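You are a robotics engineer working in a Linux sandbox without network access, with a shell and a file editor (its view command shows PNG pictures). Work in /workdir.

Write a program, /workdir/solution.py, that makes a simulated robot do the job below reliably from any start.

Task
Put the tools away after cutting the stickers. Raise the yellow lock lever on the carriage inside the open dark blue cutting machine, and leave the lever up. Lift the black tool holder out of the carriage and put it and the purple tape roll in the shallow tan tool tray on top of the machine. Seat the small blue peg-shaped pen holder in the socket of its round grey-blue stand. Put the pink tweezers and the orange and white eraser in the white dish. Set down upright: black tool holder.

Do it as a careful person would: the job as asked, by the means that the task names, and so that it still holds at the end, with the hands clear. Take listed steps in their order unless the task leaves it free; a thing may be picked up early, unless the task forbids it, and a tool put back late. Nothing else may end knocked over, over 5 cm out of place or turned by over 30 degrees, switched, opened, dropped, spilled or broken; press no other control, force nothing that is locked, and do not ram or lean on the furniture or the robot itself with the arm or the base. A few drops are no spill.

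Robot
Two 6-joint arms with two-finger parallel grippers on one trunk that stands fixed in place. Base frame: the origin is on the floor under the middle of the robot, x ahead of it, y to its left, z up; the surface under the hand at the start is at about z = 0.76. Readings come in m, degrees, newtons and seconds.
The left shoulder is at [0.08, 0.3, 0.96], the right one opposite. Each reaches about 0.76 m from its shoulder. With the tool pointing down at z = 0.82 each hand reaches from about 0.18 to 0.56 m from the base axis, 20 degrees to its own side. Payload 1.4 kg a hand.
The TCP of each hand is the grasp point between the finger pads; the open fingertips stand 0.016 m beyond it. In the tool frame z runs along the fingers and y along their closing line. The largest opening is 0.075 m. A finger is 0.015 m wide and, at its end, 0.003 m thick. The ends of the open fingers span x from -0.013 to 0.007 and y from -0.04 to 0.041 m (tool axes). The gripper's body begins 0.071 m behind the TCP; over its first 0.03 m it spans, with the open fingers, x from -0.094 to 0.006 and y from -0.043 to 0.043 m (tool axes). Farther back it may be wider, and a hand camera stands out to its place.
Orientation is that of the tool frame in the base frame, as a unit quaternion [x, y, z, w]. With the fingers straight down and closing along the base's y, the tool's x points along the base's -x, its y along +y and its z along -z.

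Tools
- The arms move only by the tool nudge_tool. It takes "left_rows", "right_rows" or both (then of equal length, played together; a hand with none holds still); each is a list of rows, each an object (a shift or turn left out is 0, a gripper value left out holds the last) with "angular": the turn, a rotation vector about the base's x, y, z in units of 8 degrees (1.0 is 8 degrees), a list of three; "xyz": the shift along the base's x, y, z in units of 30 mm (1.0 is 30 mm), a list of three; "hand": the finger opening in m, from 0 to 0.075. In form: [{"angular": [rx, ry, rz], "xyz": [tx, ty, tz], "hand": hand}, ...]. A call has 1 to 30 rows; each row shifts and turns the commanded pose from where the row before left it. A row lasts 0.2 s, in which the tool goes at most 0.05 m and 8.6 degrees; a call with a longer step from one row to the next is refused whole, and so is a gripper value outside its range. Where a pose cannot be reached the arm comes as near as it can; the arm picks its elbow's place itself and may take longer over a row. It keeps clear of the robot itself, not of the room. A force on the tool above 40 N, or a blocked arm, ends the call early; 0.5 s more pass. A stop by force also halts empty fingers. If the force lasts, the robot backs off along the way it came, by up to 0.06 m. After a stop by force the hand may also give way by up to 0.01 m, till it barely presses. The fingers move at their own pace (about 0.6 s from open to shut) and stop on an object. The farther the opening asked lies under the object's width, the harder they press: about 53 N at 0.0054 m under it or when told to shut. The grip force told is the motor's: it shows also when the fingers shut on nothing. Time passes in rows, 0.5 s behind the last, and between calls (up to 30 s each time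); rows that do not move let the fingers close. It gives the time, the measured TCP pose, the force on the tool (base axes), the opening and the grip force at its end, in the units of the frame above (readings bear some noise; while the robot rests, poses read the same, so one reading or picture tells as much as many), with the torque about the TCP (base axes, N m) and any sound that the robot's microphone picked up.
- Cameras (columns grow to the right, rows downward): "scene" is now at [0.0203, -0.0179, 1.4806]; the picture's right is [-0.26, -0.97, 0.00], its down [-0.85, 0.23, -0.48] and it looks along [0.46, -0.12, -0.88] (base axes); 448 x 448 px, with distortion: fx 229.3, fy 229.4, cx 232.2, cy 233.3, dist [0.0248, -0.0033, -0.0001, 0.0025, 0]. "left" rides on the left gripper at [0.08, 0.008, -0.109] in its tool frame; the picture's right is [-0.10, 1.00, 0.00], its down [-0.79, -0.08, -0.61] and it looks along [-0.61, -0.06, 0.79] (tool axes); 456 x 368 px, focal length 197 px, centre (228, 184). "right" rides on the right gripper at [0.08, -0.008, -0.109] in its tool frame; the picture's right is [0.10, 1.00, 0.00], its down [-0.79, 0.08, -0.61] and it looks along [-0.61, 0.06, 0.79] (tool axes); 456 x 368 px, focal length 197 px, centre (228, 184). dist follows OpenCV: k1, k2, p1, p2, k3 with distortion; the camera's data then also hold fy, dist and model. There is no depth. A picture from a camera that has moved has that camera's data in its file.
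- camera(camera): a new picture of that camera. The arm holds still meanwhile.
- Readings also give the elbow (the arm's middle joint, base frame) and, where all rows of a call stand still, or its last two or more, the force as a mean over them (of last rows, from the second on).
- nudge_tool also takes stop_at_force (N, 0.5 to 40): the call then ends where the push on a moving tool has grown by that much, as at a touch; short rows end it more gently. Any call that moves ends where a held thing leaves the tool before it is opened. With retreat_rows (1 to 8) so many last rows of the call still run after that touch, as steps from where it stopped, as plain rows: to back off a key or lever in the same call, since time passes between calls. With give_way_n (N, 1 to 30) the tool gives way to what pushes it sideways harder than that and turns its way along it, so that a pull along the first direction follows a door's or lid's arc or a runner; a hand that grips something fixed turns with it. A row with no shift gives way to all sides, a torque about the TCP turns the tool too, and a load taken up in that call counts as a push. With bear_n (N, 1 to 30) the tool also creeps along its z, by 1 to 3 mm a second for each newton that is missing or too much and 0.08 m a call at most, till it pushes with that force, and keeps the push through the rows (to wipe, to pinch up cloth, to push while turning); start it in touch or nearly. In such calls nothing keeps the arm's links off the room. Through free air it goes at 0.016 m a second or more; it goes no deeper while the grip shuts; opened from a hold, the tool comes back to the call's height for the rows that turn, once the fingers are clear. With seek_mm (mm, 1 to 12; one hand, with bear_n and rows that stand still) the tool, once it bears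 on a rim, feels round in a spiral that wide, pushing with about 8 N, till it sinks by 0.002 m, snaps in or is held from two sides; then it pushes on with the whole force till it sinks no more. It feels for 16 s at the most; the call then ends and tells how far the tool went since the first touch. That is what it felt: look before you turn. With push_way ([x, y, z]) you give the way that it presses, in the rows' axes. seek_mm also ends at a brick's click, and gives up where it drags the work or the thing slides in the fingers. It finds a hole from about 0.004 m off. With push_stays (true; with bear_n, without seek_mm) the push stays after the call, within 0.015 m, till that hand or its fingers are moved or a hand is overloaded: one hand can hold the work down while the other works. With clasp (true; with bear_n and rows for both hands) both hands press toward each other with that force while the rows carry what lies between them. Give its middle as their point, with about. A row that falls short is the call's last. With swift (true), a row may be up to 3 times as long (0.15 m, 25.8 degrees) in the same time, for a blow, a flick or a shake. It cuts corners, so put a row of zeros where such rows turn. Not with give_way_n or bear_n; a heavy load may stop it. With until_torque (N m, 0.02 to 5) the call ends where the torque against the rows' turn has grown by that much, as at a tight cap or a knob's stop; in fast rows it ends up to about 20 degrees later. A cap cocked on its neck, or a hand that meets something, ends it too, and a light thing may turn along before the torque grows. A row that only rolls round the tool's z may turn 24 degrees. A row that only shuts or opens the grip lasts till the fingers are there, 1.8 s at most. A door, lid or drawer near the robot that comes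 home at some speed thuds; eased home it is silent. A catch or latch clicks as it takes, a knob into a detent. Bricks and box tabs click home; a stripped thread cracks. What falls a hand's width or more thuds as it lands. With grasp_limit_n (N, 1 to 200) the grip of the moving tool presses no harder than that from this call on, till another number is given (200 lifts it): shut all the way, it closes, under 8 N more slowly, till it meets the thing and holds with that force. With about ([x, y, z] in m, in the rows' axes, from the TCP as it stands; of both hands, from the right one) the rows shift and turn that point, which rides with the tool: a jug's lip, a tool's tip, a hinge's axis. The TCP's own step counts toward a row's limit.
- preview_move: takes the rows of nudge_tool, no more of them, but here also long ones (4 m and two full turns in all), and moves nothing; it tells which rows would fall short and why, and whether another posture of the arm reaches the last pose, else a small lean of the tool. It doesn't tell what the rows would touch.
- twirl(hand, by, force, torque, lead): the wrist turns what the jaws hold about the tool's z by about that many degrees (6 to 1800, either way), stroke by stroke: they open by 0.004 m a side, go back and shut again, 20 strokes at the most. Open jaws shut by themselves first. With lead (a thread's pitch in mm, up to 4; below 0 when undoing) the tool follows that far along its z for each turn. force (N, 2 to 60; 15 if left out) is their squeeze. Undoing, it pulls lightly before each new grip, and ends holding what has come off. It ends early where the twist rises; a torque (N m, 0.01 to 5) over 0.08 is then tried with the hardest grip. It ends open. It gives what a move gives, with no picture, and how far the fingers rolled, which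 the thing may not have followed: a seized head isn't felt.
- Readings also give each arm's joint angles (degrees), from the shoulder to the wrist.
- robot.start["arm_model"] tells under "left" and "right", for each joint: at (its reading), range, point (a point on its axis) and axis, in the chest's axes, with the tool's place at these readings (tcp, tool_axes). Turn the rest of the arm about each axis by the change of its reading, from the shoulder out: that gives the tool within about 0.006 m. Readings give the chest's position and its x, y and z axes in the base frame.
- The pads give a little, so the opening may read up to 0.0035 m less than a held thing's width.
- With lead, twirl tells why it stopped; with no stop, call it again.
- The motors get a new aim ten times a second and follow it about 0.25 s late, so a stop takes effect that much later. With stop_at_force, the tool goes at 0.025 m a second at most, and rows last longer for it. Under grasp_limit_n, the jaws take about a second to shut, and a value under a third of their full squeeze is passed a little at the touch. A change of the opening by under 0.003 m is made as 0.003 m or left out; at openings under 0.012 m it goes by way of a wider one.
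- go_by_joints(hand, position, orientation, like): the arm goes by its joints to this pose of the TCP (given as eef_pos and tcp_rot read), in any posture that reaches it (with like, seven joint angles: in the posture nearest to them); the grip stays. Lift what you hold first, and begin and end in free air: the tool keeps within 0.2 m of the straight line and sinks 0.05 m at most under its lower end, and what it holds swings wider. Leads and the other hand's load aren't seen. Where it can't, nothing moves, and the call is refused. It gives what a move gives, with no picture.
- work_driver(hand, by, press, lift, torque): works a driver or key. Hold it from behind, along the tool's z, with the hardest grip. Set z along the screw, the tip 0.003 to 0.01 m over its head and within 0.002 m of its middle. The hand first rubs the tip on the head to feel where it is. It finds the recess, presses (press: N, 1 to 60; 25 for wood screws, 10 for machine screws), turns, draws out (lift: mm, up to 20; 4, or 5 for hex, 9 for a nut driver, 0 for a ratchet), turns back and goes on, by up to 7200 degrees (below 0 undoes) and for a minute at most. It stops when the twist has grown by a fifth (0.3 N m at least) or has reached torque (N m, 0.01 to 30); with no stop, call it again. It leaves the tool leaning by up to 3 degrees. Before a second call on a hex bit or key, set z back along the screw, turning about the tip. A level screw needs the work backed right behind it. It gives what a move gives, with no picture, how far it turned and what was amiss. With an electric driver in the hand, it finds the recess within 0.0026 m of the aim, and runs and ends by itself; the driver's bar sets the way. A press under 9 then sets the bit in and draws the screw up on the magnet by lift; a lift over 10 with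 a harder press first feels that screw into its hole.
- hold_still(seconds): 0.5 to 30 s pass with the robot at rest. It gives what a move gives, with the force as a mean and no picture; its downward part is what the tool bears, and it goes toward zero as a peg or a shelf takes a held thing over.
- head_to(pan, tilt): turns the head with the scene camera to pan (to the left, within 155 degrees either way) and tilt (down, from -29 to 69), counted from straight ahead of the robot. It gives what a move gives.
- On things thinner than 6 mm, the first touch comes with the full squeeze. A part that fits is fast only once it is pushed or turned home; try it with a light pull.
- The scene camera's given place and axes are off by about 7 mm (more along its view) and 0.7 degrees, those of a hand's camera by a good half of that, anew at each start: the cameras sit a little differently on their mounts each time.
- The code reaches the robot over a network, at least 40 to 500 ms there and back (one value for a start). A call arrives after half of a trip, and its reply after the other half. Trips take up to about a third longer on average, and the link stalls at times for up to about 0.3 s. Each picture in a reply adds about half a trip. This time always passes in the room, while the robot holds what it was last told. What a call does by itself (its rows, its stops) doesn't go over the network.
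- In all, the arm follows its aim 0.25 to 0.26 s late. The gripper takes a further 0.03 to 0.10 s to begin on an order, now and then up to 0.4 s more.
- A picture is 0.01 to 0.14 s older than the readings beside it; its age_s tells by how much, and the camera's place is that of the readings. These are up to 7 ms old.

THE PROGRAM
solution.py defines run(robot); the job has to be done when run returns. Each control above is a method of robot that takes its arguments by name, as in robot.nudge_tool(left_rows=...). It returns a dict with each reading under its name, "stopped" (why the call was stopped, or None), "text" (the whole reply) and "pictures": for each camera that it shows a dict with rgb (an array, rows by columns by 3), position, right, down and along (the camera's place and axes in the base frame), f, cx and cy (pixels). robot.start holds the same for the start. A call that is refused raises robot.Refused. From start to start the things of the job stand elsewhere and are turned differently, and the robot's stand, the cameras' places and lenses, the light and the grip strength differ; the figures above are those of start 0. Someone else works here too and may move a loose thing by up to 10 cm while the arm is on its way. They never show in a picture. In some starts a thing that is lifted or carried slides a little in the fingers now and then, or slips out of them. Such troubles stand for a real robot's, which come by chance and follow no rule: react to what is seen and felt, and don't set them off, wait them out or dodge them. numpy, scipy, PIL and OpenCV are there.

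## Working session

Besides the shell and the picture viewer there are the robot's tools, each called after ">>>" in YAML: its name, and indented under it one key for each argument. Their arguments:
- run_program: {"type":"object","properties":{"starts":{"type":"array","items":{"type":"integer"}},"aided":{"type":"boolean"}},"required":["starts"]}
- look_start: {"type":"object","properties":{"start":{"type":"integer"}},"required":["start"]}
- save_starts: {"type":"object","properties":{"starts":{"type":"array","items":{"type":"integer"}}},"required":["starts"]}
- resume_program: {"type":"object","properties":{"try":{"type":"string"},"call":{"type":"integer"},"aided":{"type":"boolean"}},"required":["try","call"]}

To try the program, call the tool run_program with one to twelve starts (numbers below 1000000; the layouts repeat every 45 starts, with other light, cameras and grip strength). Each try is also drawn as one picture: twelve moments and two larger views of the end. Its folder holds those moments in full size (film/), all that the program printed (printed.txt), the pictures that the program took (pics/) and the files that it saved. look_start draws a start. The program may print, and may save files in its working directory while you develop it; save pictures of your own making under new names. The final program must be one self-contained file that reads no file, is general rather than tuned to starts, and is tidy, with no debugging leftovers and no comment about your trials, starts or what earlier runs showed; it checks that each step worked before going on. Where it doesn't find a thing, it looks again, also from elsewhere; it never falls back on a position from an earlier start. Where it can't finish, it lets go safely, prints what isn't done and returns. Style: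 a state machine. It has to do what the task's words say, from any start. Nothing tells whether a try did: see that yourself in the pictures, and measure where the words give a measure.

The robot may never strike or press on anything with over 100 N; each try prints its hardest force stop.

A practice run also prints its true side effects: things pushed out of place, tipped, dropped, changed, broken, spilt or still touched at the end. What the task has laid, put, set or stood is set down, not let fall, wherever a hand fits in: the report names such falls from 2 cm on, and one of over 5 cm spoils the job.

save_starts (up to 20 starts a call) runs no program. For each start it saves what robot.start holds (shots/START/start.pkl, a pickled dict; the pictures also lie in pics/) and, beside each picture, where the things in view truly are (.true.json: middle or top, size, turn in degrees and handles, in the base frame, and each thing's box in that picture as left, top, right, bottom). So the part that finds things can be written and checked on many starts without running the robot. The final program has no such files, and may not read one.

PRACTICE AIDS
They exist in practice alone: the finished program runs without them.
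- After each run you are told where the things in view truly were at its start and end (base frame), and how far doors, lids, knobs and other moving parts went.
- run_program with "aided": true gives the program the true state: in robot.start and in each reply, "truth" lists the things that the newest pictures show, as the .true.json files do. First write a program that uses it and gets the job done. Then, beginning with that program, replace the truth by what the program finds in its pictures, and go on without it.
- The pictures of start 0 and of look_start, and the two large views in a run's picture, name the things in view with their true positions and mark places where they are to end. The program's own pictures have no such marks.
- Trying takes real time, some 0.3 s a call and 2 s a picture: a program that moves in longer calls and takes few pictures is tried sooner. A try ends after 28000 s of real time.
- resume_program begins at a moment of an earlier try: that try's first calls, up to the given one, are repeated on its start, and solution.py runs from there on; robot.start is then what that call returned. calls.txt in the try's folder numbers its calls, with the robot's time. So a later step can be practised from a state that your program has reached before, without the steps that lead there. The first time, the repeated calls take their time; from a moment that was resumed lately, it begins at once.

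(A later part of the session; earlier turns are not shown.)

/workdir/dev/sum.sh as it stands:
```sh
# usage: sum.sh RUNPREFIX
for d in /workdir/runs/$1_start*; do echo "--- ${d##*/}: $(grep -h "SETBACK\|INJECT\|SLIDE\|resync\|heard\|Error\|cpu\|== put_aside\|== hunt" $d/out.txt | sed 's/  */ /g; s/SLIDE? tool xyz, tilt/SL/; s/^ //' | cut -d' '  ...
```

>>> run_program:
  starts: [74,75,76,77,78,79,80,81,82,83,84,85]
  aided: true

```text
start 74: the program ran to its end; ended at 365 s after 198 calls; force stops 0; side effects: none; picture: runs/037_start74/film.png
truly, at the start (base frame, m): washi tape middle [0.443, 0.504, 0.767], turned 9.0 degrees; plotter tool tray top [0.703, 0.15, 0.886], turned -90.0 degrees; holder lock lever middle [0.628, 0.046, 0.84], turned to 0.0 degrees (shut 0.0, open 75.0); contour holder middle [0.629, 0.06, 0.829], turned -90.0 degrees; pen holder middle [0.412, 0.338, 0.785], turned -70.0 degrees; holder stand top [0.39, 0.15, 0.764], turned -90.0 degrees; craft tweezers middle [0.324, -0.214, 0.761], turned 35.0 degrees; sorting dish middle [0.478, -0.361, 0.781], turned -46.0 degrees; eraser middle [0.31, -0.376, 0.766], turned -106.0 degrees; tweezer leg middle [0.318, -0.218, 0.765], turned to -0.0 degrees (shut 0.0, open 3.0); holder stand middle [0.39, 0.15, 0.775], turned -90.0 degrees; plotter front cover middle [0.496, 0.05, 0.783], turned to 119.6 degrees (shut 0.0, open 120.0); notebook cover middle [0.662, -0.408, 0.772], turned to -0.0 degrees (shut 0.0, open 180.0); flowered notebook middle [0.662, -0.408, 0.765], turned -104.0 degrees; home key middle [0.671, -0.132, 0.91], slid to -0.0 (shut 0.0, open 0.002); start key middle [0.671, -0.09, 0.91], slid to -0.0 (shut 0.0, open 0.002)
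truly, at the end (base frame, m): washi tape middle [0.702, 0.119, 0.893], turned 19.0 degrees; plotter tool tray top [0.703, 0.15, 0.886], turned -90.0 degrees; holder lock lever middle [0.638, 0.033, 0.84], turned to 75.0 degrees (shut 0.0, open 75.0); contour holder middle [0.699, 0.221, 0.911], turned -86.0 degrees; pen holder middle [0.39, 0.15, 0.789], turned -60.0 degrees; holder stand top [0.389, 0.15, 0.764], turned -90.0 degrees; craft tweezers middle [0.453, -0.361, 0.793], turned 37.0 degrees; sorting dish middle [0.478, -0.361, 0.781], turned -46.0 degrees; eraser middle [0.484, -0.37, 0.776], turned -140.0 degrees; tweezer leg middle [0.448, -0.365, 0.799], turned to -0.0 degrees (shut 0.0, open 3.0)
truly, parts that move: holder lock lever turns from 0 (shut) to 75 (open) degrees: 0 at the start, 0 to 75 on the way, 75 at the end; tweezer leg turns from 0 (shut) to 3 (open) degrees: -0 at the start, -0 to 1.5 on the way, -0 at the end; plotter front cover turns from 0 (shut) to 120 (open) degrees: 119.6 at the start, 119.6 to 119.6 on the way, 119.6 at the end; notebook cover turns from 0 (shut) to 180 (open) degrees: -0 at the start, -0 to -0 on the way, -0 at the end; home key slides from 0 (shut) to 2 (open) mm: -0 at the start, -0 to -0 on the way, -0 at the end; start key slides from 0 (shut) to 2 (open) mm: -0 at the start, -0 to -0 on the way, -0 at the end; feed key slides from 0 (shut) to 2 (open) mm: -0 at the start, -0 to -0 on the way, -0 at the end; plotter control panel turns from 12 (shut) to 62 (open) degrees: 12 at the start, 12 to 12 on the way, 12 at the end

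start 75: the program ran to its end; ended at 394 s after 200 calls; force stops 0; side effects: none; picture: runs/037_start75/film.png
truly, at the start (base frame, m): washi tape middle [0.411, 0.407, 0.767], turned 32.0 degrees; plotter tool tray top [0.653, 0.1, 0.886], turned -90.0 degrees; holder lock lever middle [0.578, -0.004, 0.84], turned to 0.0 degrees (shut 0.0, open 75.0); contour holder middle [0.579, 0.01, 0.829], turned -90.0 degrees; pen holder middle [0.387, 0.316, 0.785], turned -117.0 degrees; holder stand top [0.34, 0.1, 0.764], turned -90.0 degrees; craft tweezers middle [0.345, -0.131, 0.761], turned 79.0 degrees; sorting dish middle [0.445, -0.366, 0.781], turned 175.0 degrees; eraser middle [0.327, -0.38, 0.766], turned 102.0 degrees; tweezer leg middle [0.344, -0.138, 0.765], turned to -0.0 degrees (shut 0.0, open 3.0); holder stand middle [0.34, 0.1, 0.775], turned -90.0 degrees; start key middle [0.621, -0.14, 0.91], slid to -0.0 (shut 0.0, open 0.002); notebook cover middle [0.612, -0.458, 0.772], turned to -0.0 degrees (shut 0.0, open 180.0); flowered notebook middle [0.612, -0.458, 0.765], turned -104.0 degrees; feed key middle [0.621, -0.098, 0.91], slid to -0.0 (shut 0.0, open 0.002); plotter control panel middle [0.653, -0.126, 0.911], turned to 12.0 degrees (shut 12.0, open 62.0)
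truly, at the end (base frame, m): washi tape middle [0.653, 0.069, 0.893], turned 22.0 degrees; plotter tool tray top [0.653, 0.1, 0.886], turned -90.0 degrees; holder lock lever middle [0.588, -0.019, 0.84], turned to 74.6 degrees (shut 0.0, open 75.0); contour holder middle [0.654, 0.169, 0.911], turned -129.0 degrees; pen holder middle [0.339, 0.101, 0.789], turned -97.0 degrees; holder stand top [0.339, 0.1, 0.764], turned -90.0 degrees; craft tweezers middle [0.45, -0.398, 0.794], turned 56.0 degrees; sorting dish middle [0.445, -0.366, 0.781], turned 174.0 degrees; eraser middle [0.435, -0.362, 0.777], turned -129.0 degrees; tweezer leg middle [0.446, -0.402, 0.8], turned to -0.0 degrees (shut 0.0, open 3.0); data lead connector middle [0.557, 0.564, 0.764], turned 117.0 degrees
truly, parts that move: holder lock lever turns from 0 (shut) to 75 (open) degrees: 0 at the start, 0 to 75 on the way, 74.6 at the end; tweezer leg turns from 0 (shut) to 3 (open) degrees: -0 at the start, -0 to -0 on the way, -0 at the end; start key slides from 0 (shut) to 2 (open) mm: -0 at the start, -0 to -0 on the way, -0 at the end; notebook cover turns from 0 (shut) to 180 (open) degrees: -0 at the start, -0 to -0 on the way, -0 at the end; feed key slides from 0 (shut) to 2 (open) mm: -0 at the start, -0 to -0 on the way, -0 at the end; plotter control panel turns from 12 (shut) to 62 (open) degrees: 12 at the start, 12 to 12 on the way, 12 at the end; plotter front cover turns from 0 (shut) to 120 (open) degrees: 119.6 at the start, 119.6 to 119.6 on the way, 119.6 at the end; power key slides from 0 (shut) to 2 (open) mm: -0 at the start, -0 to -0 on the way, -0 at the end

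start 76: the program ran to its end; ended at 382 s after 198 calls; force stops 0; side effects: none; picture: runs/037_start76/film.png
truly, at the start (base frame, m): washi tape middle [0.464, 0.365, 0.767], turned -61.0 degrees; plotter tool tray top [0.753, 0.1, 0.886], turned -90.0 degrees; holder lock lever middle [0.678, -0.004, 0.84], turned to 0.0 degrees (shut 0.0, open 75.0); contour holder middle [0.679, 0.01, 0.829], turned -90.0 degrees; pen holder middle [0.376, 0.203, 0.785], turned 161.0 degrees; holder stand top [0.44, 0.1, 0.764], turned -90.0 degrees; craft tweezers middle [0.394, -0.207, 0.761], turned 113.0 degrees; sorting dish middle [0.498, -0.426, 0.781], turned 135.0 degrees; eraser middle [0.328, -0.254, 0.766], turned -62.0 degrees; tweezer leg middle [0.397, -0.214, 0.765], turned to -0.0 degrees (shut 0.0, open 3.0); holder stand middle [0.44, 0.1, 0.775], turned -90.0 degrees; home key middle [0.721, -0.182, 0.91], slid to -0.0 (shut 0.0, open 0.002); plotter front cover middle [0.546, 0.0, 0.783], turned to 119.6 degrees (shut 0.0, open 120.0); start key middle [0.721, -0.14, 0.91], slid to -0.0 (shut 0.0, open 0.002); notebook cover middle [0.712, -0.458, 0.772], turned to -0.0 degrees (shut 0.0, open 180.0); feed key middle [0.721, -0.098, 0.91], slid to -0.0 (shut 0.0, open 0.002)
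truly, at the end (base frame, m): washi tape middle [0.751, 0.072, 0.893], turned -61.0 degrees; plotter tool tray top [0.753, 0.1, 0.886], turned -90.0 degrees; holder lock lever middle [0.688, -0.018, 0.84], turned to 75.0 degrees (shut 0.0, open 75.0); contour holder middle [0.74, 0.169, 0.911], turned -90.0 degrees; pen holder middle [0.439, 0.1, 0.789], turned -160.0 degrees; holder stand top [0.44, 0.099, 0.764], turned -89.0 degrees; craft tweezers middle [0.465, -0.417, 0.794], turned -160.0 degrees; sorting dish middle [0.498, -0.426, 0.781], turned 134.0 degrees; eraser middle [0.504, -0.436, 0.777], turned 33.0 degrees; tweezer leg middle [0.473, -0.414, 0.796], turned to -0.0 degrees (shut 0.0, open 3.0)
truly, parts that move: holder lock lever turns from 0 (shut) to 75 (open) degrees: 0 at the start, 0 to 75 on the way, 75 at the end; tweezer leg turns from 0 (shut) to 3 (open) degrees: -0 at the start, -0 to -0 on the way, -0 at the end; home key slides from 0 (shut) to 2 (open) mm: -0 at the start, -0 to -0 on the way, -0 at the end; plotter front cover turns from 0 (shut) to 120 (open) degrees: 119.6 at the start, 119.6 to 119.6 on the way, 119.6 at the end; start key slides from 0 (shut) to 2 (open) mm: -0 at the start, -0 to -0 on the way, -0 at the end; notebook cover turns from 0 (shut) to 180 (open) degrees: -0 at the start, -0 to -0 on the way, -0 at the end; feed key slides from 0 (shut) to 2 (open) mm: -0 at the start, -0 to -0 on the way, -0 at the end; plotter control panel turns from 12 (shut) to 62 (open) degrees: 12 at the start, 12 to 12 on the way, 12 at the end

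start 77: the program ran to its end; ended at 427 s after 196 calls; force stops 0; side effects: none; picture: runs/037_start77/film.png
truly, at the start (base frame, m): washi tape middle [0.449, 0.39, 0.767], turned 134.0 degrees; plotter tool tray top [0.753, 0.1, 0.886], turned -90.0 degrees; holder lock lever middle [0.678, -0.004, 0.84], turned to 0.0 degrees (shut 0.0, open 75.0); contour holder middle [0.679, 0.01, 0.829], turned -90.0 degrees; pen holder middle [0.388, 0.203, 0.785], turned -61.0 degrees; holder stand top [0.44, 0.1, 0.764], turned -90.0 degrees; craft tweezers middle [0.366, -0.147, 0.761], turned 37.0 degrees; sorting dish middle [0.51, -0.367, 0.781], turned 86.0 degrees; eraser middle [0.341, -0.433, 0.766], turned 147.0 degrees; tweezer leg middle [0.36, -0.152, 0.765], turned to -0.0 degrees (shut 0.0, open 3.0); holder stand middle [0.44, 0.1, 0.775], turned -90.0 degrees; plotter front cover middle [0.546, 0.0, 0.783], turned to 119.6 degrees (shut 0.0, open 120.0); notebook cover middle [0.712, -0.458, 0.772], turned to -0.0 degrees (shut 0.0, open 180.0); data lead connector middle [0.657, 0.564, 0.764], turned 117.0 degrees; plotter control panel middle [0.753, -0.126, 0.911], turned to 12.0 degrees (shut 12.0, open 62.0); data lead middle [0.735, 0.469, 0.763]
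truly, at the end (base frame, m): washi tape middle [0.752, 0.071, 0.893], turned 134.0 degrees; plotter tool tray top [0.753, 0.1, 0.886], turned -90.0 degrees; holder lock lever middle [0.688, -0.018, 0.84], turned to 75.0 degrees (shut 0.0, open 75.0); contour holder middle [0.755, 0.169, 0.911], turned -90.0 degrees; pen holder middle [0.444, 0.099, 0.789], turned -61.0 degrees; holder stand top [0.443, 0.099, 0.764], turned -89.0 degrees; craft tweezers middle [0.501, -0.39, 0.795], turned 29.0 degrees; sorting dish middle [0.51, -0.367, 0.781], turned 86.0 degrees; eraser middle [0.503, -0.355, 0.777], turned -151.0 degrees; tweezer leg middle [0.493, -0.39, 0.796], turned to -0.0 degrees (shut 0.0, open 3.0)
truly, parts that move: holder lock lever turns from 0 (shut) to 75 (open) degrees: 0 at the start, 0 to 75 on the way, 75 at the end; tweezer leg turns from 0 (shut) to 3 (open) degrees: -0 at the start, -0 to 0.8 on the way, -0 at the end; plotter front cover turns from 0 (shut) to 120 (open) degrees: 119.6 at the start, 119.6 to 119.6 on the way, 119.6 at the end; notebook cover turns from 0 (shut) to 180 (open) degrees: -0 at the start, -0 to -0 on the way, -0 at the end; plotter control panel turns from 12 (shut) to 62 (open) degrees: 12 at the start, 12 to 12 on the way, 12 at the end; plotter carriage slides from -52 (shut) to 252 (open) mm: 90 at the start, 90 to 90.6 on the way, 90.6 at the end; home key slides from 0 (shut) to 2 (open) mm: -0 at the start, -0 to -0 on the way, -0 at the end; start key slides from 0 (shut) to 2 (open) mm: -0 at the start, -0 to -0 on the way, -0 at the end

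start 78: the program ran to its end; ended at 428 s after 199 calls; force stops 0; side effects: none; picture: runs/037_start78/film.png
truly, at the start (base frame, m): washi tape middle [0.508, 0.326, 0.767], turned -124.0 degrees; plotter tool tray top [0.703, 0.15, 0.886], turned -90.0 degrees; holder lock lever middle [0.628, 0.046, 0.84], turned to 0.0 degrees (shut 0.0, open 75.0); contour holder middle [0.629, 0.06, 0.829], turned -90.0 degrees; pen holder middle [0.369, 0.386, 0.785], turned -124.0 degrees; holder stand top [0.39, 0.15, 0.764], turned -90.0 degrees; craft tweezers middle [0.309, -0.159, 0.761], turned -92.0 degrees; sorting dish middle [0.475, -0.31, 0.781], turned 77.0 degrees; eraser middle [0.376, -0.413, 0.766], turned -166.0 degrees; tweezer leg middle [0.309, -0.152, 0.765], turned to -0.0 degrees (shut 0.0, open 3.0); notebook cover middle [0.662, -0.408, 0.772], turned to -0.0 degrees (shut 0.0, open 180.0); flowered notebook middle [0.662, -0.408, 0.765], turned -104.0 degrees; home key middle [0.671, -0.132, 0.91], slid to -0.0 (shut 0.0, open 0.002); data lead connector middle [0.607, 0.614, 0.764], turned 117.0 degrees; start key middle [0.671, -0.09, 0.91], slid to -0.0 (shut 0.0, open 0.002); feed key middle [0.671, -0.048, 0.91], slid to -0.0 (shut 0.0, open 0.002)
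truly, at the end (base frame, m): washi tape middle [0.705, 0.119, 0.893], turned -97.0 degrees; plotter tool tray top [0.703, 0.15, 0.886], turned -90.0 degrees; holder lock lever middle [0.638, 0.032, 0.84], turned to 75.0 degrees (shut 0.0, open 75.0); contour holder middle [0.705, 0.221, 0.911], turned -88.0 degrees; pen holder middle [0.392, 0.15, 0.789], turned -114.0 degrees; holder stand top [0.392, 0.15, 0.764], turned -89.0 degrees; craft tweezers middle [0.488, -0.278, 0.792], turned -140.0 degrees; sorting dish middle [0.475, -0.309, 0.781], turned 75.0 degrees; eraser middle [0.48, -0.321, 0.778], turned -153.0 degrees
truly, parts that move: holder lock lever turns from 0 (shut) to 75 (open) degrees: 0 at the start, 0 to 75 on the way, 75 at the end; tweezer leg turns from 0 (shut) to 3 (open) degrees: -0 at the start, -0 to 0.1 on the way, -0 at the end; notebook cover turns from 0 (shut) to 180 (open) degrees: -0 at the start, -0 to -0 on the way, -0 at the end; home key slides from 0 (shut) to 2 (open) mm: -0 at the start, -0 to -0 on the way, -0 at the end; start key slides from 0 (shut) to 2 (open) mm: -0 at the start, -0 to -0 on the way, -0 at the end; feed key slides from 0 (shut) to 2 (open) mm: -0 at the start, -0 to -0 on the way, -0 at the end; plotter front cover turns from 0 (shut) to 120 (open) degrees: 119.6 at the start, 119.6 to 119.6 on the way, 119.6 at the end; plotter control panel turns from 12 (shut) to 62 (open) degrees: 12 at the start, 12 to 12 on the way, 12 at the end

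start 79: the program ran to its end; ended at 1008 s after 440 calls; force stops 0; side effects: none; picture: runs/037_start79/film.png
truly, at the start (base frame, m): washi tape middle [0.397, 0.551, 0.767], turned 11.0 degrees; plotter tool tray top [0.603, 0.25, 0.886], turned -90.0 degrees; contour holder middle [0.529, 0.16, 0.829], turned -90.0 degrees; pen holder middle [0.308, 0.48, 0.785], turned 101.0 degrees; holder stand top [0.29, 0.25, 0.764], turned -90.0 degrees; sorting dish middle [0.307, -0.137, 0.781], turned -165.0 degrees; eraser middle [0.232, -0.255, 0.766], turned -31.0 degrees; notebook cover middle [0.562, -0.308, 0.772], turned to -0.0 degrees (shut 0.0, open 180.0); flowered notebook middle [0.562, -0.308, 0.765], turned -104.0 degrees; small parcel middle [0.52, -0.57, 0.78], turned -85.0 degrees; data lead connector middle [0.507, 0.714, 0.764], turned 117.0 degrees; home key middle [0.571, -0.032, 0.91], slid to -0.0 (shut 0.0, open 0.002); data lead middle [0.585, 0.619, 0.763]; holder stand middle [0.29, 0.25, 0.775], turned -90.0 degrees; plotter control panel middle [0.603, 0.024, 0.911], turned to 12.0 degrees (shut 12.0, open 62.0); brayer middle [0.793, -0.416, 0.773], turned -86.0 degrees
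truly, at the end (base frame, m): washi tape middle [0.6, 0.279, 0.893], turned 56.0 degrees; plotter tool tray top [0.603, 0.25, 0.886], turned -90.0 degrees; contour holder middle [0.603, 0.18, 0.911], turned -139.0 degrees; pen holder middle [0.29, 0.25, 0.789], turned 71.0 degrees; holder stand top [0.29, 0.249, 0.764], turned -89.0 degrees; craft tweezers middle [0.302, -0.118, 0.793], turned 129.0 degrees; sorting dish middle [0.307, -0.137, 0.781], turned -165.0 degrees; eraser middle [0.297, -0.31, 0.766], turned -32.0 degrees; small parcel middle [0.52, -0.57, 0.78], turned -85.0 degrees
truly, parts that move: notebook cover turns from 0 (shut) to 180 (open) degrees: -0 at the start, -0 to -0 on the way, -0 at the end; home key slides from 0 (shut) to 2 (open) mm: -0 at the start, -0 to -0 on the way, -0 at the end; plotter control panel turns from 12 (shut) to 62 (open) degrees: 12 at the start, 12 to 12 on the way, 12 at the end; plotter carriage slides from -52 (shut) to 252 (open) mm: 90 at the start, 90 to 90.8 on the way, 90.5 at the end; plotter front cover turns from 0 (shut) to 120 (open) degrees: 119.6 at the start, 119.6 to 119.6 on the way, 119.6 at the end; power key slides from 0 (shut) to 2 (open) mm: -0 at the start, -0 to -0 on the way, -0 at the end; feed key slides from 0 (shut) to 2 (open) mm: -0 at the start, -0 to -0 on the way, -0 at the end; start key slides from 0 (shut) to 2 (open) mm: -0 at the start, -0 to -0 on the way, -0 at the end
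Setback: the fingers did not get the tweezers
Setback: the fingers did not get the eraser
Setback: the fingers did not get the eraser
Setback: the fingers did not get the eraser
Setback: the fingers did not get the eraser
Setback: the fingers did not get the eraser
Not done: putting the eraser in the dish.

start 80: the program ran to its end; ended at 396 s after 207 calls; force stops 0; side effects: none; picture: runs/037_start80/film.png
truly, at the start (base frame, m): washi tape middle [0.452, 0.349, 0.767], turned 98.0 degrees; plotter tool tray top [0.753, 0.1, 0.886], turned -90.0 degrees; holder lock lever middle [0.678, -0.004, 0.84], turned to 0.0 degrees (shut 0.0, open 75.0); contour holder middle [0.679, 0.01, 0.829], turned -90.0 degrees; pen holder middle [0.371, 0.313, 0.785], turned -31.0 degrees; holder stand top [0.44, 0.1, 0.764], turned -90.0 degrees; craft tweezers middle [0.411, -0.185, 0.761], turned -167.0 degrees; sorting dish middle [0.528, -0.418, 0.781], turned -8.0 degrees; eraser middle [0.415, -0.382, 0.766], turned -166.0 degrees; tweezer leg middle [0.418, -0.184, 0.765], turned to -0.0 degrees (shut 0.0, open 3.0); holder stand middle [0.44, 0.1, 0.775], turned -90.0 degrees; plotter front cover middle [0.546, 0.0, 0.783], turned to 119.6 degrees (shut 0.0, open 120.0); notebook cover middle [0.712, -0.458, 0.772], turned to -0.0 degrees (shut 0.0, open 180.0); feed key middle [0.721, -0.098, 0.91], slid to -0.0 (shut 0.0, open 0.002); data lead connector middle [0.657, 0.564, 0.764], turned 117.0 degrees; plotter control panel middle [0.753, -0.126, 0.911], turned to 12.0 degrees (shut 12.0, open 62.0)
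truly, at the end (base frame, m): washi tape middle [0.753, 0.071, 0.893], turned 137.0 degrees; plotter tool tray top [0.753, 0.1, 0.886], turned -90.0 degrees; holder lock lever middle [0.688, -0.018, 0.84], turned to 75.0 degrees (shut 0.0, open 75.0); contour holder middle [0.753, 0.17, 0.911], turned -89.0 degrees; pen holder middle [0.443, 0.099, 0.789], turned -22.0 degrees; holder stand top [0.442, 0.099, 0.764], turned -89.0 degrees; craft tweezers middle [0.496, -0.411, 0.794], turned -163.0 degrees; sorting dish middle [0.528, -0.418, 0.781], turned -8.0 degrees; eraser middle [0.533, -0.43, 0.778], turned -149.0 degrees; tweezer leg middle [0.504, -0.409, 0.795], turned to -0.0 degrees (shut 0.0, open 3.0)
truly, parts that move: holder lock lever turns from 0 (shut) to 75 (open) degrees: 0 at the start, 0 to 75 on the way, 75 at the end; tweezer leg turns from 0 (shut) to 3 (open) degrees: -0 at the start, -0 to 0.2 on the way, -0 at the end; plotter front cover turns from 0 (shut) to 120 (open) degrees: 119.6 at the start, 119.6 to 119.6 on the way, 119.6 at the end; notebook cover turns from 0 (shut) to 180 (open) degrees: -0 at the start, -0 to -0 on the way, -0 at the end; feed key slides from 0 (shut) to 2 (open) mm: -0 at the start, -0 to -0 on the way, -0 at the end; plotter control panel turns from 12 (shut) to 62 (open) degrees: 12 at the start, 12 to 12 on the way, 12 at the end; plotter carriage slides from -52 (shut) to 252 (open) mm: 90 at the start, 90 to 90.2 on the way, 90 at the end; start key slides from 0 (shut) to 2 (open) mm: -0 at the start, -0 to -0 on the way, -0 at the end

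start 81: the program ran to its end; ended at 421 s after 200 calls; force stops 0; side effects: none; picture: runs/037_start81/film.png
truly, at the start (base frame, m): washi tape middle [0.494, 0.395, 0.767], turned 17.0 degrees; plotter tool tray top [0.703, 0.15, 0.886], turned -90.0 degrees; holder lock lever middle [0.628, 0.046, 0.84], turned to 0.0 degrees (shut 0.0, open 75.0); contour holder middle [0.629, 0.06, 0.829], turned -90.0 degrees; pen holder middle [0.302, 0.288, 0.785], turned -118.0 degrees; holder stand top [0.39, 0.15, 0.764], turned -90.0 degrees; craft tweezers middle [0.352, -0.143, 0.761], turned 15.0 degrees; sorting dish middle [0.45, -0.367, 0.781], turned -132.0 degrees; eraser middle [0.318, -0.206, 0.766], turned 166.0 degrees; tweezer leg middle [0.345, -0.144, 0.765], turned to -0.0 degrees (shut 0.0, open 3.0); notebook cover middle [0.662, -0.408, 0.772], turned to -0.0 degrees (shut 0.0, open 180.0); flowered notebook middle [0.662, -0.408, 0.765], turned -104.0 degrees; data lead connector middle [0.607, 0.614, 0.764], turned 117.0 degrees; start key middle [0.671, -0.09, 0.91], slid to -0.0 (shut 0.0, open 0.002); feed key middle [0.671, -0.048, 0.91], slid to -0.0 (shut 0.0, open 0.002); plotter front cover middle [0.496, 0.05, 0.783], turned to 119.6 degrees (shut 0.0, open 120.0)
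truly, at the end (base frame, m): washi tape middle [0.7, 0.122, 0.893], turned 26.0 degrees; plotter tool tray top [0.703, 0.15, 0.886], turned -90.0 degrees; holder lock lever middle [0.638, 0.032, 0.84], turned to 75.0 degrees (shut 0.0, open 75.0); contour holder middle [0.7, 0.221, 0.911], turned -86.0 degrees; pen holder middle [0.39, 0.15, 0.789], turned -88.0 degrees; holder stand top [0.39, 0.15, 0.764], turned -89.0 degrees; craft tweezers middle [0.445, -0.393, 0.795], turned 33.0 degrees; sorting dish middle [0.45, -0.367, 0.781], turned -133.0 degrees; eraser middle [0.439, -0.358, 0.778], turned -139.0 degrees; tweezer leg middle [0.436, -0.393, 0.797], turned to -0.0 degrees (shut 0.0, open 3.0)
truly, parts that move: holder lock lever turns from 0 (shut) to 75 (open) degrees: 0 at the start, 0 to 75 on the way, 75 at the end; tweezer leg turns from 0 (shut) to 3 (open) degrees: -0 at the start, -0 to 0.2 on the way, -0 at the end; notebook cover turns from 0 (shut) to 180 (open) degrees: -0 at the start, -0 to -0 on the way, -0 at the end; start key slides from 0 (shut) to 2 (open) mm: -0 at the start, -0 to -0 on the way, -0 at the end; feed key slides from 0 (shut) to 2 (open) mm: -0 at the start, -0 to -0 on the way, -0 at the end; plotter front cover turns from 0 (shut) to 120 (open) degrees: 119.6 at the start, 119.6 to 119.6 on the way, 119.6 at the end; plotter control panel turns from 12 (shut) to 62 (open) degrees: 12 at the start, 12 to 12 on the way, 12 at the end; home key slides from 0 (shut) to 2 (open) mm: -0 at the start, -0 to -0 on the way, -0 at the end

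start 82: the program ran to its end; ended at 405 s after 204 calls; force stops 0; side effects: none; picture: runs/037_start82/film.png
truly, at the start (base frame, m): washi tape middle [0.61, 0.397, 0.767], turned -120.0 degrees; plotter tool tray top [0.753, 0.1, 0.886], turned -90.0 degrees; holder lock lever middle [0.678, -0.004, 0.84], turned to 0.0 degrees (shut 0.0, open 75.0); contour holder middle [0.679, 0.01, 0.829], turned -90.0 degrees; pen holder middle [0.372, 0.242, 0.785], turned -93.0 degrees; holder stand top [0.44, 0.1, 0.764], turned -90.0 degrees; craft tweezers middle [0.377, -0.217, 0.761], turned 30.0 degrees; sorting dish middle [0.512, -0.363, 0.781], turned 152.0 degrees; eraser middle [0.373, -0.391, 0.766], turned 22.0 degrees; tweezer leg middle [0.371, -0.221, 0.765], turned to -0.0 degrees (shut 0.0, open 3.0); plotter front cover middle [0.546, 0.0, 0.783], turned to 119.6 degrees (shut 0.0, open 120.0); data lead connector middle [0.657, 0.564, 0.764], turned 117.0 degrees; notebook cover middle [0.712, -0.458, 0.772], turned to -0.0 degrees (shut 0.0, open 180.0); feed key middle [0.721, -0.098, 0.91], slid to -0.0 (shut 0.0, open 0.002); plotter control panel middle [0.753, -0.126, 0.911], turned to 12.0 degrees (shut 12.0, open 62.0); holder stand middle [0.44, 0.1, 0.775], turned -90.0 degrees
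truly, at the end (base frame, m): washi tape middle [0.755, 0.067, 0.893], turned -110.0 degrees; plotter tool tray top [0.753, 0.1, 0.886], turned -90.0 degrees; holder lock lever middle [0.688, -0.017, 0.84], turned to 75.0 degrees (shut 0.0, open 75.0); contour holder middle [0.753, 0.17, 0.911], turned -99.0 degrees; pen holder middle [0.441, 0.1, 0.789], turned -93.0 degrees; holder stand top [0.441, 0.1, 0.764], turned -90.0 degrees; craft tweezers middle [0.505, -0.392, 0.795], turned 29.0 degrees; sorting dish middle [0.512, -0.363, 0.781], turned 151.0 degrees; eraser middle [0.508, -0.355, 0.776], turned 33.0 degrees; tweezer leg middle [0.498, -0.392, 0.8], turned to -0.0 degrees (shut 0.0, open 3.0)
truly, parts that move: holder lock lever turns from 0 (shut) to 75 (open) degrees: 0 at the start, 0 to 75 on the way, 75 at the end; tweezer leg turns from 0 (shut) to 3 (open) degrees: -0 at the start, -0 to -0 on the way, -0 at the end; plotter front cover turns from 0 (shut) to 120 (open) degrees: 119.6 at the start, 119.6 to 119.6 on the way, 119.6 at the end; notebook cover turns from 0 (shut) to 180 (open) degrees: -0 at the start, -0 to -0 on the way, -0 at the end; feed key slides from 0 (shut) to 2 (open) mm: -0 at the start, -0 to -0 on the way, -0 at the end; plotter control panel turns from 12 (shut) to 62 (open) degrees: 12 at the start, 12 to 12 on the way, 12 at the end; plotter carriage slides from -52 (shut) to 252 (open) mm: 90 at the start, 89.6 to 90.3 on the way, 89.6 at the end; home key slides from 0 (shut) to 2 (open) mm: -0 at the start, -0 to -0 on the way, -0 at the end

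start 83: the program ran to its end; ended at 464 s after 201 calls; force stops 0; side effects: none; picture: runs/037_start83/film.png
truly, at the start (base frame, m): washi tape middle [0.308, 0.314, 0.767], turned 18.0 degrees; plotter tool tray top [0.703, 0.1, 0.886], turned -90.0 degrees; holder lock lever middle [0.628, -0.004, 0.84], turned to 0.0 degrees (shut 0.0, open 75.0); contour holder middle [0.629, 0.01, 0.829], turned -90.0 degrees; pen holder middle [0.361, 0.175, 0.785], turned -107.0 degrees; holder stand top [0.39, 0.1, 0.764], turned -90.0 degrees; craft tweezers middle [0.306, -0.187, 0.761], turned -15.0 degrees; sorting dish middle [0.485, -0.379, 0.781], turned -67.0 degrees; eraser middle [0.343, -0.46, 0.766], turned 140.0 degrees; tweezer leg middle [0.299, -0.185, 0.765], turned to -0.0 degrees (shut 0.0, open 3.0); holder stand middle [0.39, 0.1, 0.775], turned -90.0 degrees; notebook cover middle [0.662, -0.458, 0.772], turned to -0.0 degrees (shut 0.0, open 180.0); plotter front cover middle [0.496, 0.0, 0.783], turned to 119.6 degrees (shut 0.0, open 120.0); flowered notebook middle [0.662, -0.458, 0.765], turned -104.0 degrees; feed key middle [0.671, -0.098, 0.91], slid to -0.0 (shut 0.0, open 0.002); plotter control panel middle [0.703, -0.126, 0.911], turned to 12.0 degrees (shut 12.0, open 62.0)
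truly, at the end (base frame, m): washi tape middle [0.704, 0.069, 0.893], turned 47.0 degrees; plotter tool tray top [0.703, 0.1, 0.886], turned -90.0 degrees; holder lock lever middle [0.638, -0.018, 0.84], turned to 75.0 degrees (shut 0.0, open 75.0); contour holder middle [0.701, 0.169, 0.911], turned -89.0 degrees; pen holder middle [0.389, 0.099, 0.789], turned -107.0 degrees; holder stand top [0.39, 0.099, 0.764], turned -89.0 degrees; craft tweezers middle [0.495, -0.349, 0.793], turned 42.0 degrees; sorting dish middle [0.485, -0.379, 0.781], turned -67.0 degrees; eraser middle [0.491, -0.389, 0.777], turned -153.0 degrees; tweezer leg middle [0.489, -0.355, 0.795], turned to -0.0 degrees (shut 0.0, open 3.0)
truly, parts that move: holder lock lever turns from 0 (shut) to 75 (open) degrees: 0 at the start, 0 to 75 on the way, 75 at the end; tweezer leg turns from 0 (shut) to 3 (open) degrees: -0 at the start, -0 to -0 on the way, -0 at the end; notebook cover turns from 0 (shut) to 180 (open) degrees: -0 at the start, -0 to -0 on the way, -0 at the end; plotter front cover turns from 0 (shut) to 120 (open) degrees: 119.6 at the start, 119.6 to 119.6 on the way, 119.6 at the end; feed key slides from 0 (shut) to 2 (open) mm: -0 at the start, -0 to -0 on the way, -0 at the end; plotter control panel turns from 12 (shut) to 62 (open) degrees: 12 at the start, 12 to 12 on the way, 12 at the end; plotter carriage slides from -52 (shut) to 252 (open) mm: 90 at the start, 90 to 90.5 on the way, 90.5 at the end; power key slides from 0 (shut) to 2 (open) mm: -0 at the start, -0 to -0 on the way, -0 at the end

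start 84: the program ran to its end; ended at 433 s after 198 calls; force stops 0; side effects: none; picture: runs/037_start84/film.png
truly, at the start (base frame, m): washi tape middle [0.28, 0.226, 0.767], turned -71.0 degrees; plotter tool tray top [0.653, 0.1, 0.886], turned -90.0 degrees; holder lock lever middle [0.578, -0.004, 0.84], turned to 0.0 degrees (shut 0.0, open 75.0); contour holder middle [0.579, 0.01, 0.829], turned -90.0 degrees; pen holder middle [0.383, 0.258, 0.785], turned 28.0 degrees; holder stand top [0.34, 0.1, 0.764], turned -90.0 degrees; craft tweezers middle [0.282, -0.118, 0.761], turned -74.0 degrees; sorting dish middle [0.392, -0.304, 0.781], turned 141.0 degrees; eraser middle [0.25, -0.395, 0.766], turned 160.0 degrees; holder stand middle [0.34, 0.1, 0.775], turned -90.0 degrees; tweezer leg middle [0.28, -0.111, 0.765], turned to -0.0 degrees (shut 0.0, open 3.0); start key middle [0.621, -0.14, 0.91], slid to -0.0 (shut 0.0, open 0.002); notebook cover middle [0.612, -0.458, 0.772], turned to -0.0 degrees (shut 0.0, open 180.0); flowered notebook middle [0.612, -0.458, 0.765], turned -104.0 degrees; feed key middle [0.621, -0.098, 0.91], slid to -0.0 (shut 0.0, open 0.002); plotter control panel middle [0.653, -0.126, 0.911], turned to 12.0 degrees (shut 12.0, open 62.0)
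truly, at the end (base frame, m): washi tape middle [0.654, 0.07, 0.893], turned -16.0 degrees; plotter tool tray top [0.653, 0.1, 0.886], turned -90.0 degrees; holder lock lever middle [0.588, -0.018, 0.84], turned to 75.0 degrees (shut 0.0, open 75.0); contour holder middle [0.652, 0.17, 0.911], turned -131.0 degrees; pen holder middle [0.342, 0.099, 0.789], turned 47.0 degrees; holder stand top [0.341, 0.1, 0.764], turned -89.0 degrees; craft tweezers middle [0.409, -0.28, 0.791], turned -147.0 degrees; sorting dish middle [0.391, -0.303, 0.781], turned 139.0 degrees; eraser middle [0.397, -0.308, 0.777], turned -152.0 degrees; tweezer leg middle [0.413, -0.278, 0.798], turned to -0.0 degrees (shut 0.0, open 3.0)
truly, parts that move: holder lock lever turns from 0 (shut) to 75 (open) degrees: 0 at the start, 0 to 75 on the way, 75 at the end; tweezer leg turns from 0 (shut) to 3 (open) degrees: -0 at the start, -0 to -0 on the way, -0 at the end; start key slides from 0 (shut) to 2 (open) mm: -0 at the start, -0 to -0 on the way, -0 at the end; notebook cover turns from 0 (shut) to 180 (open) degrees: -0 at the start, -0 to -0 on the way, -0 at the end; feed key slides from 0 (shut) to 2 (open) mm: -0 at the start, -0 to -0 on the way, -0 at the end; plotter control panel turns from 12 (shut) to 62 (open) degrees: 12 at the start, 12 to 12 on the way, 12 at the end; plotter front cover turns from 0 (shut) to 120 (open) degrees: 119.6 at the start, 119.6 to 119.6 on the way, 119.6 at the end; power key slides from 0 (shut) to 2 (open) mm: -0 at the start, -0 to -0 on the way, -0 at the end

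start 85: the program ran to its end; ended at 385 s after 193 calls; force stops 0; side effects: none; picture: runs/037_start85/film.png
truly, at the start (base frame, m): washi tape middle [0.424, 0.271, 0.767], turned -61.0 degrees; plotter tool tray top [0.703, 0.05, 0.886], turned -90.0 degrees; holder lock lever middle [0.628, -0.054, 0.84], turned to 0.0 degrees (shut 0.0, open 75.0); contour holder middle [0.629, -0.04, 0.829], turned -90.0 degrees; pen holder middle [0.336, 0.125, 0.785], turned 93.0 degrees; holder stand top [0.39, 0.05, 0.764], turned -90.0 degrees; craft tweezers middle [0.365, -0.309, 0.761], turned -92.0 degrees; sorting dish middle [0.427, -0.515, 0.781], turned 127.0 degrees; eraser middle [0.284, -0.336, 0.766], turned 87.0 degrees; tweezer leg middle [0.366, -0.302, 0.765], turned to -0.0 degrees (shut 0.0, open 3.0); holder stand middle [0.39, 0.05, 0.775], turned -90.0 degrees; plotter front cover middle [0.496, -0.05, 0.783], turned to 119.6 degrees (shut 0.0, open 120.0); data lead connector middle [0.607, 0.514, 0.764], turned 117.0 degrees; plotter control panel middle [0.703, -0.176, 0.911], turned to 12.0 degrees (shut 12.0, open 62.0); data lead middle [0.685, 0.419, 0.763]; notebook cover middle [0.662, -0.508, 0.772], turned to -0.0 degrees (shut 0.0, open 180.0)
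truly, at the end (base frame, m): washi tape middle [0.702, 0.021, 0.893], turned -52.0 degrees; plotter tool tray top [0.703, 0.05, 0.886], turned -90.0 degrees; holder lock lever middle [0.638, -0.071, 0.84], turned to 75.0 degrees (shut 0.0, open 75.0); contour holder middle [0.696, 0.118, 0.911], turned -98.0 degrees; pen holder middle [0.39, 0.05, 0.789], turned 102.0 degrees; holder stand top [0.39, 0.05, 0.764], turned -90.0 degrees; craft tweezers middle [0.44, -0.488, 0.794], turned -152.0 degrees; sorting dish middle [0.427, -0.515, 0.781], turned 127.0 degrees; eraser middle [0.434, -0.524, 0.777], turned 35.0 degrees; tweezer leg middle [0.445, -0.486, 0.8], turned to -0.0 degrees (shut 0.0, open 3.0)
truly, parts that move: holder lock lever turns from 0 (shut) to 75 (open) degrees: 0 at the start, 0 to 75 on the way, 75 at the end; tweezer leg turns from 0 (shut) to 3 (open) degrees: -0 at the start, -0 to 0.4 on the way, -0 at the end; plotter front cover turns from 0 (shut) to 120 (open) degrees: 119.6 at the start, 119.6 to 119.6 on the way, 119.6 at the end; plotter control panel turns from 12 (shut) to 62 (open) degrees: 12 at the start, 12 to 12 on the way, 12 at the end; notebook cover turns from 0 (shut) to 180 (open) degrees: -0 at the start, -0 to -0 on the way, -0 at the end; plotter carriage slides from -52 (shut) to 252 (open) mm: 90 at the start, 90 to 93.3 on the way, 93.2 at the end; power key slides from 0 (shut) to 2 (open) mm: -0 at the start, -0 to -0 on the way, -0 at the end; home key slides from 0 (shut) to 2 (open) mm: -0 at the start, -0 to -0 on the way, -0 at the end
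```

```bash
cd /workdir; bash dev/sum.sh 037; awk '$1>=175' runs/037_start79/out.txt | grep -v "look \|saw dish\|== choose\|== survey\|== recover" | cut -c1-130 | head -150
```

```text
--- 037_start74: 32 heard : click;198 cpu 31;
--- 037_start75: 31 heard : click;186 SL [ 7.9 2.1 -3.3 -0.2] w 21.6;200 cpu 32;
--- 037_start76: 31 heard : click;198 cpu 29;
--- 037_start77: 31 heard : click;196 cpu 27;
--- 037_start78: 33 heard : click;187 SL [ 7.5 0.2 -3.2 -0.3] w 21.3;199 cpu 26;
--- 037_start79: 39 heard : click;168 == hunt tweezers;183 resync [-0.1 4.6 4.9 -9.5 -0.5 -0.4];217 SETBACK the fingers did not get the tweezers;283 SETBACK the fingers did not get the eraser;323 SETBACK the fingers did not get the eraser;369 SETBACK the fingers did not get the eraser;394 SETBACK the fingers did not get the eraser;436 SETBACK the fingers did not get the eraser;440 cpu 118;
--- 037_start80: 32 heard : click;192 SL [ 7.2 0.7 -2.3 -0.1] w 21.5;207 cpu 25;
--- 037_start81: 29 heard : click;200 cpu 28;
--- 037_start82: 32 heard : click;204 cpu 32;
--- 037_start83: 28 heard : click;201 cpu 29;
--- 037_start84: 31 heard : click;198 cpu 31;
--- 037_start85: 30 heard : click;193 cpu 29;
177  351   travelled 90/22 [-353.1 -244.5 1000. ] [ 0.5 -0.4  0.2  0.1  2.   2. ]
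178  351   saw tweezers 0.95* [-351 -178  763] hd 84  err [-0.2  1.1]
178  351 costs [None, None]
178  351 == drag tweezers
178  351 drag left 45/-25 [48.3 12.9  0. ]
183  390   resync [-0.1  4.6  4.9 -9.5 -0.5 -0.4]
183  390   travelled 45/-25 [-346.8 -137.8  843.5] [ 0.4 -0.3  0.3  3.7 -3.1 38.4]
185  391   saw tweezers 0.91* [-352 -179  763] hd 83  err [-0.9 -0.1]
188  402   sink [-0.2  0.2 -0.1  0.  -0.   1.6]
189  404   sink [-0.6  0.7 -0.2 -1.2 -1.5  4.7]
195  425   saw eraser 0.70 [-299 -406  766] hd -34  err [-1.5 -0.5]
195  425   saw tweezers 0.74 [-321 -168  763] hd 64  err [29.5 11.2]
195  425 == approach tweezers
197  440   travelled 60/22 [-351.5 -219.8  930. ] [ 0.3 -0.1 -0.2  0.8  0.3  0.8]
198  440   saw tweezers 0.84* [-320 -168  763] hd 67  err [31.1 11.1]
198  440 plan right 6:67/-22
199  446   travelled 67/-22 [-314.9 -156.3  838. ] [ 1.1  0.2  0.   0.1  0.3 15.5]
200  446   saw tweezers 0.92* [-321 -170  763] hd 67  err [29.6  9.5]
200  446 == grasp tweezers
203  450   saw tweezers 0.88* [-322 -169  763] hd 67  err [-1.7 -0.3]
214  469   sink [ 0.   0.  -0.   0.1  0.4  4.3]
215  470   closing [-0.2  0.  -0.2  0.3 -1.1 10.8]
216  471   closed 0.0 [-0.2  0.1 -0.2  0.1 -1.1 10.9]
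217  472 SETBACK the fingers did not get the tweezers
222  489   saw eraser 0.68 [-298 -405  766] hd -30  err [-0.8 -0.1]
222  489   saw tweezers 0.72 [-322 -167  763] hd 66  err [-2.   2.1]
222  489 == approach tweezers
225  506   travelled -60/22 [-351.7 -117.4  930. ] [0.3 0.  0.2 0.2 1.1 1.1]
227  507   saw tweezers 0.77* [-320 -172  763] hd 66  err [-0.1 -2.9]
227  507 plan left 8:-114/44
228  513   travelled -114/44 [-307.2 -142.7  836.5] [ 0.6 -0.3  0.1 -1.   1.   0.3]
229  513   saw tweezers 0.93* [-322 -168  767] hd 67  err [-1.7  1. ]
229  513 == grasp tweezers
232  517   saw tweezers 0.90* [-322 -168  767] hd 67  err [-1.8  0.8]
237  524   sink [ 0.5  0.2  0.  -1.7  2.1  0.6]
238  526   sink [ 0.3  0.6 -0.  -1.9  1.9  3.4]
239  528   sink [-0.1  0.6 -0.  -2.9  1.5  6.1]
240  529   closing [-0.2  0.6 -0.3 -3.   1.5 -1.1]
241  530   closed 8.6 [-0.2  0.4 -0.4 -2.3  1.1 -1.1]
242  532 == carry tweezers
243  539   travelled -50/27 [-247.8 -240.   863.9] [-0.1  0.2 -0.3 -0.4  0.6 -0.6]
244  539   load err [-2.3  1.2  5.6] tilt est 17.1 true 17 w 8.6
244  539 == set_down tweezers
246  544   sink [-0.1  0.1 -0.3 -0.7 -1.   4.7]
250  550 == check tweezers
251  552   travelled -45/34 [-269.9 -222.5  930. ] [-0.2  0.  -0.1  0.4 -0.8 -0.2]
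253  554 doubtful []
258  570   saw eraser 0.70 [-298 -404  766] hd -27  err [-1.2  1.1]
258  570 == approach eraser
259  582   travelled 90/10 [-298.2 -463.9  930. ] [ 0.8 -1.   0.2  6.8  1.3 14.4]
261  584   saw eraser 0.82 [-303 -403  766] hd -30  err [-6.   1.9]
261  584 plan right 8:-30/-19
263  592   travelled -30/-19 [-304.7 -402.1  838.9] [-0.3  0.2  0.2  1.1  2.   7.4]
264  592   saw eraser 0.94* [-304 -407  764] hd -31  err [-6.8 -2.2]
264  592 == grasp eraser
267  596   saw eraser 0.90* [-303 -408  763] hd -30  err [-6.1 -2.6]
279  614   sink [-0.3  1.  -0.3 -3.3 -0.3  3.4]
280  616   sink [-0.1  0.9 -0.1 -3.4 -0.1  6.1]
281  617   closing [-0.2  0.7 -0.  -4.3  0.4 13.9]
282  620   closed 0.0 [-0.3  0.6 -0.1 -3.3  0.5 15.6]
283  622 SETBACK the fingers did not get the eraser
287  632   saw eraser 0.68 [-298 -405  766] hd -30  err [-1.2  0.2]
287  632 == approach eraser
288  639   travelled 90/10 [-303.1 -467.6  930. ] [ 0.7 -1.5  0.1 10.4 -0.3 11.8]
289  639   saw eraser 0.85 [-303 -403  766] hd -31  err [-6.3  1.6]
289  639 costs [None, None]
289  639 == drag eraser
289  639 drag right 75/5 [ 43.3 -25.    0. ]
290  654   travelled 75/5 [-301.6 -402.2  845.4] [0.6 0.8 0.2 3.7 2.1 3.3]
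292  655   saw eraser 0.78* [-302 -406  764] hd -31  err [-4.6 -1.1]
301  673   sink [-0.3  1.3  0.  -4.9 -2.1  2.5]
302  675   sink [-0.6  1.8 -0.1 -6.5 -3.1  5.2]
308  692   saw eraser 0.77 [-276 -432  766] hd -34  err [-2.8 -0.3]
308  692 == approach eraser
309  704   travelled 60/10 [-305.8 -484.3  930. ] [ 0.1 -1.9  0.1 10.4 -0.   7.6]
311  706   saw eraser 0.75 [-272 -429  766] hd -29  err [0.7 3.4]
311  706 plan right 8:-29/-16
312  712   travelled -29/-16 [-274.5 -427.4  838.8] [-0.5  0.7  0.2 -1.7  1.2 -2.8]
313  712   saw eraser 0.93* [-278 -434  764] hd -31  err [-4.6 -1.8]
313  712 == grasp eraser
316  716   saw eraser 0.91* [-277 -435  762] hd -32  err [-4.  -2.9]
320  722   sink [-0.3  0.1  0.  -3.8  0.   3.8]
321  724   closing [-0.4  0.   0.2 -4.3  0.9 13.9]
322  727   closed 0.0 [-0.6 -0.2  0.2 -2.2  1.3 15.9]
323  728 SETBACK the fingers did not get the eraser
327  738   saw eraser 0.81 [-275 -432  766] hd -33  err [-2.2 -0.4]
327  738 == approach eraser
328  744   travelled 60/10 [-307.  -486.9  930. ] [ 0.1 -2.   0.3 10.9  0.2 10. ]
329  744   saw eraser 0.75 [-274 -429  766] hd -22  err [-1.4  3.4]
329  744 costs [None, None]
329  744 == drag eraser
329  744 drag right 75/25 [ 43.3 -25.    0. ]
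330  759   travelled 75/25 [-277.1 -435.3  845.8] [0.5 0.5 0.2 2.  1.1 3. ]
332  760   saw eraser 0.94* [-276 -430  763] hd -31  err [-2.8  2.1]
341  778   sink [ 0.1  1.4 -0.3 -6.6  0.4  3.2]
342  780   sink [ 0.2  1.4 -0.  -6.6  0.9  5.7]
347  794   saw eraser 0.71 [-255 -441  766] hd -34  err [-1.2  0.3]
347  794 == approach eraser
348  808   travelled 45/22 [-297.7 -483.1  930. ] [-0.6 -2.7  0.1 12.2 -2.4  9.6]
350  810   saw eraser 0.79* [-256 -441  764] hd -33  err [-2.1 -0.5]
350  810 plan right 8:-33/-16
352  818   travelled -33/-16 [-258.2 -440.1  837. ] [-0.4  0.4  0.1 -1.9  1.2 -5.2]
353  818   saw eraser 1.00* [-258 -442  764] hd -31  err [-4.  -1.4]
353  818 == grasp eraser
356  822   saw eraser 0.88* [-257 -443  762] hd -32  err [-3.3 -2.2]
366  836   sink [-0.1 -0.6 -0.   2.7 -0.4  4.7]
367  837   closing [-0.3 -0.1 -0.1  1.5  1.3 16.1]
368  840   closed 0.0 [-0.4 -0.9  0.2  3.5  1.2 17.9]
369  842 SETBACK the fingers did not get the eraser
373  851   saw eraser 0.70 [-255 -441  766] hd -34  err [-1.  -0.1]
373  851 == approach eraser
374  857   travelled 45/22 [-299.7 -485.6  930. ] [-0.4 -3.2  0.2 12.  -1.9 11.8]
375  857   saw eraser 0.92* [-256 -442  765] hd -32  err [-1.8 -1. ]
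375  857 costs [9.5]
375  857 plan right 10:-32/11
377  871   travelled -32/11 [-246.2 -448.   837.8] [-0.3  0.6  0.2  1.5  0.  -0.5]
378  871   saw eraser 1.00* [-257 -444  763] hd -31  err [-2.7 -2.9]
378  871 == grasp eraser
381  874   saw eraser 0.98* [-257 -443  764] hd -32  err [-2.8 -2.3]
390  888   sink [-0.   0.4 -0.2 -3.6  0.1  2.4]
391  890   sink [ 0.   0.5 -0.  -3.6  0.   5.1]
392  891   closing [-0.3  0.9  0.2 -5.1  1.1 13.2]
393  894   closed 0.0 [-0.3  0.5  0.1 -3.   1.3 15.3]
394  896 SETBACK the fingers did not get the eraser
398  906   saw eraser 0.70 [-255 -442  766] hd -36  err [-1.1 -0.9]
398  906 == approach eraser
399  915   travelled 45/22 [-299.2 -485.7  930. ] [-0.4 -2.8 -0.1 12.8 -3.7  9.7]
400  915   saw eraser 0.86* [-255 -441  764] hd -32  err [-1.4  0.5]
400  915 == drag eraser
400  915 drag right 75/25 [ 35.4 -35.4   0. ]
401  918   travelled 75/25 [-255.5 -441.   847.8] [ 0.9  0.3  0.1  2.   1.1 -1.2]
403  919   saw eraser 0.96* [-256 -439  763] hd -32  err [-2.4  2.4]
410  934   sink [ 0.4  0.1  0.1 -1.2  1.5  3.4]
411  935   sink [ 0.3  0.1 -0.1 -1.1  1.5  5.8]
417  951   saw eraser 0.70 [-234 -460  766] hd -33  err [-2.4  0.3]
417  951 == approach eraser
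418  967   travelled 45/22 [-276.8 -502.1  930. ] [-0.8 -2.8 -0.1 12.7 -4.   9. ]
420  968   saw eraser 0.82* [-233 -460  763] hd -32  err [-1.5  0.1]
420  968 plan right 7:-32/11
422  977   travelled -32/11 [-239.2 -456.3  835.9] [-0.5  0.2  0.1  1.9  0.1 -0.5]
423  977   saw eraser 0.98* [-235 -463  763] hd -32  err [-3.1 -2.8]
423  977 == grasp eraser
426  981   saw eraser 0.98* [-235 -463  763] hd -32  err [-3.2 -3.3]
432  990   sink [-0.   0.4 -0.2 -3.  -0.5  2.6]
433  992   sink [-0.2  0.4  0.4 -3.2  0.2  5.3]
434  993   closing [-0.3  0.5  0.5 -4.9  1.3 14.8]
435  996   closed 0.0 [-0.5  0.5  0.6 -3.9  2.2 15.2]
436  998 SETBACK the fingers did not get the eraser
440 1007   saw eraser 0.70 [-234 -460  766] hd -33  err [-2.3  0.1]
440 1007 cpu 118
```

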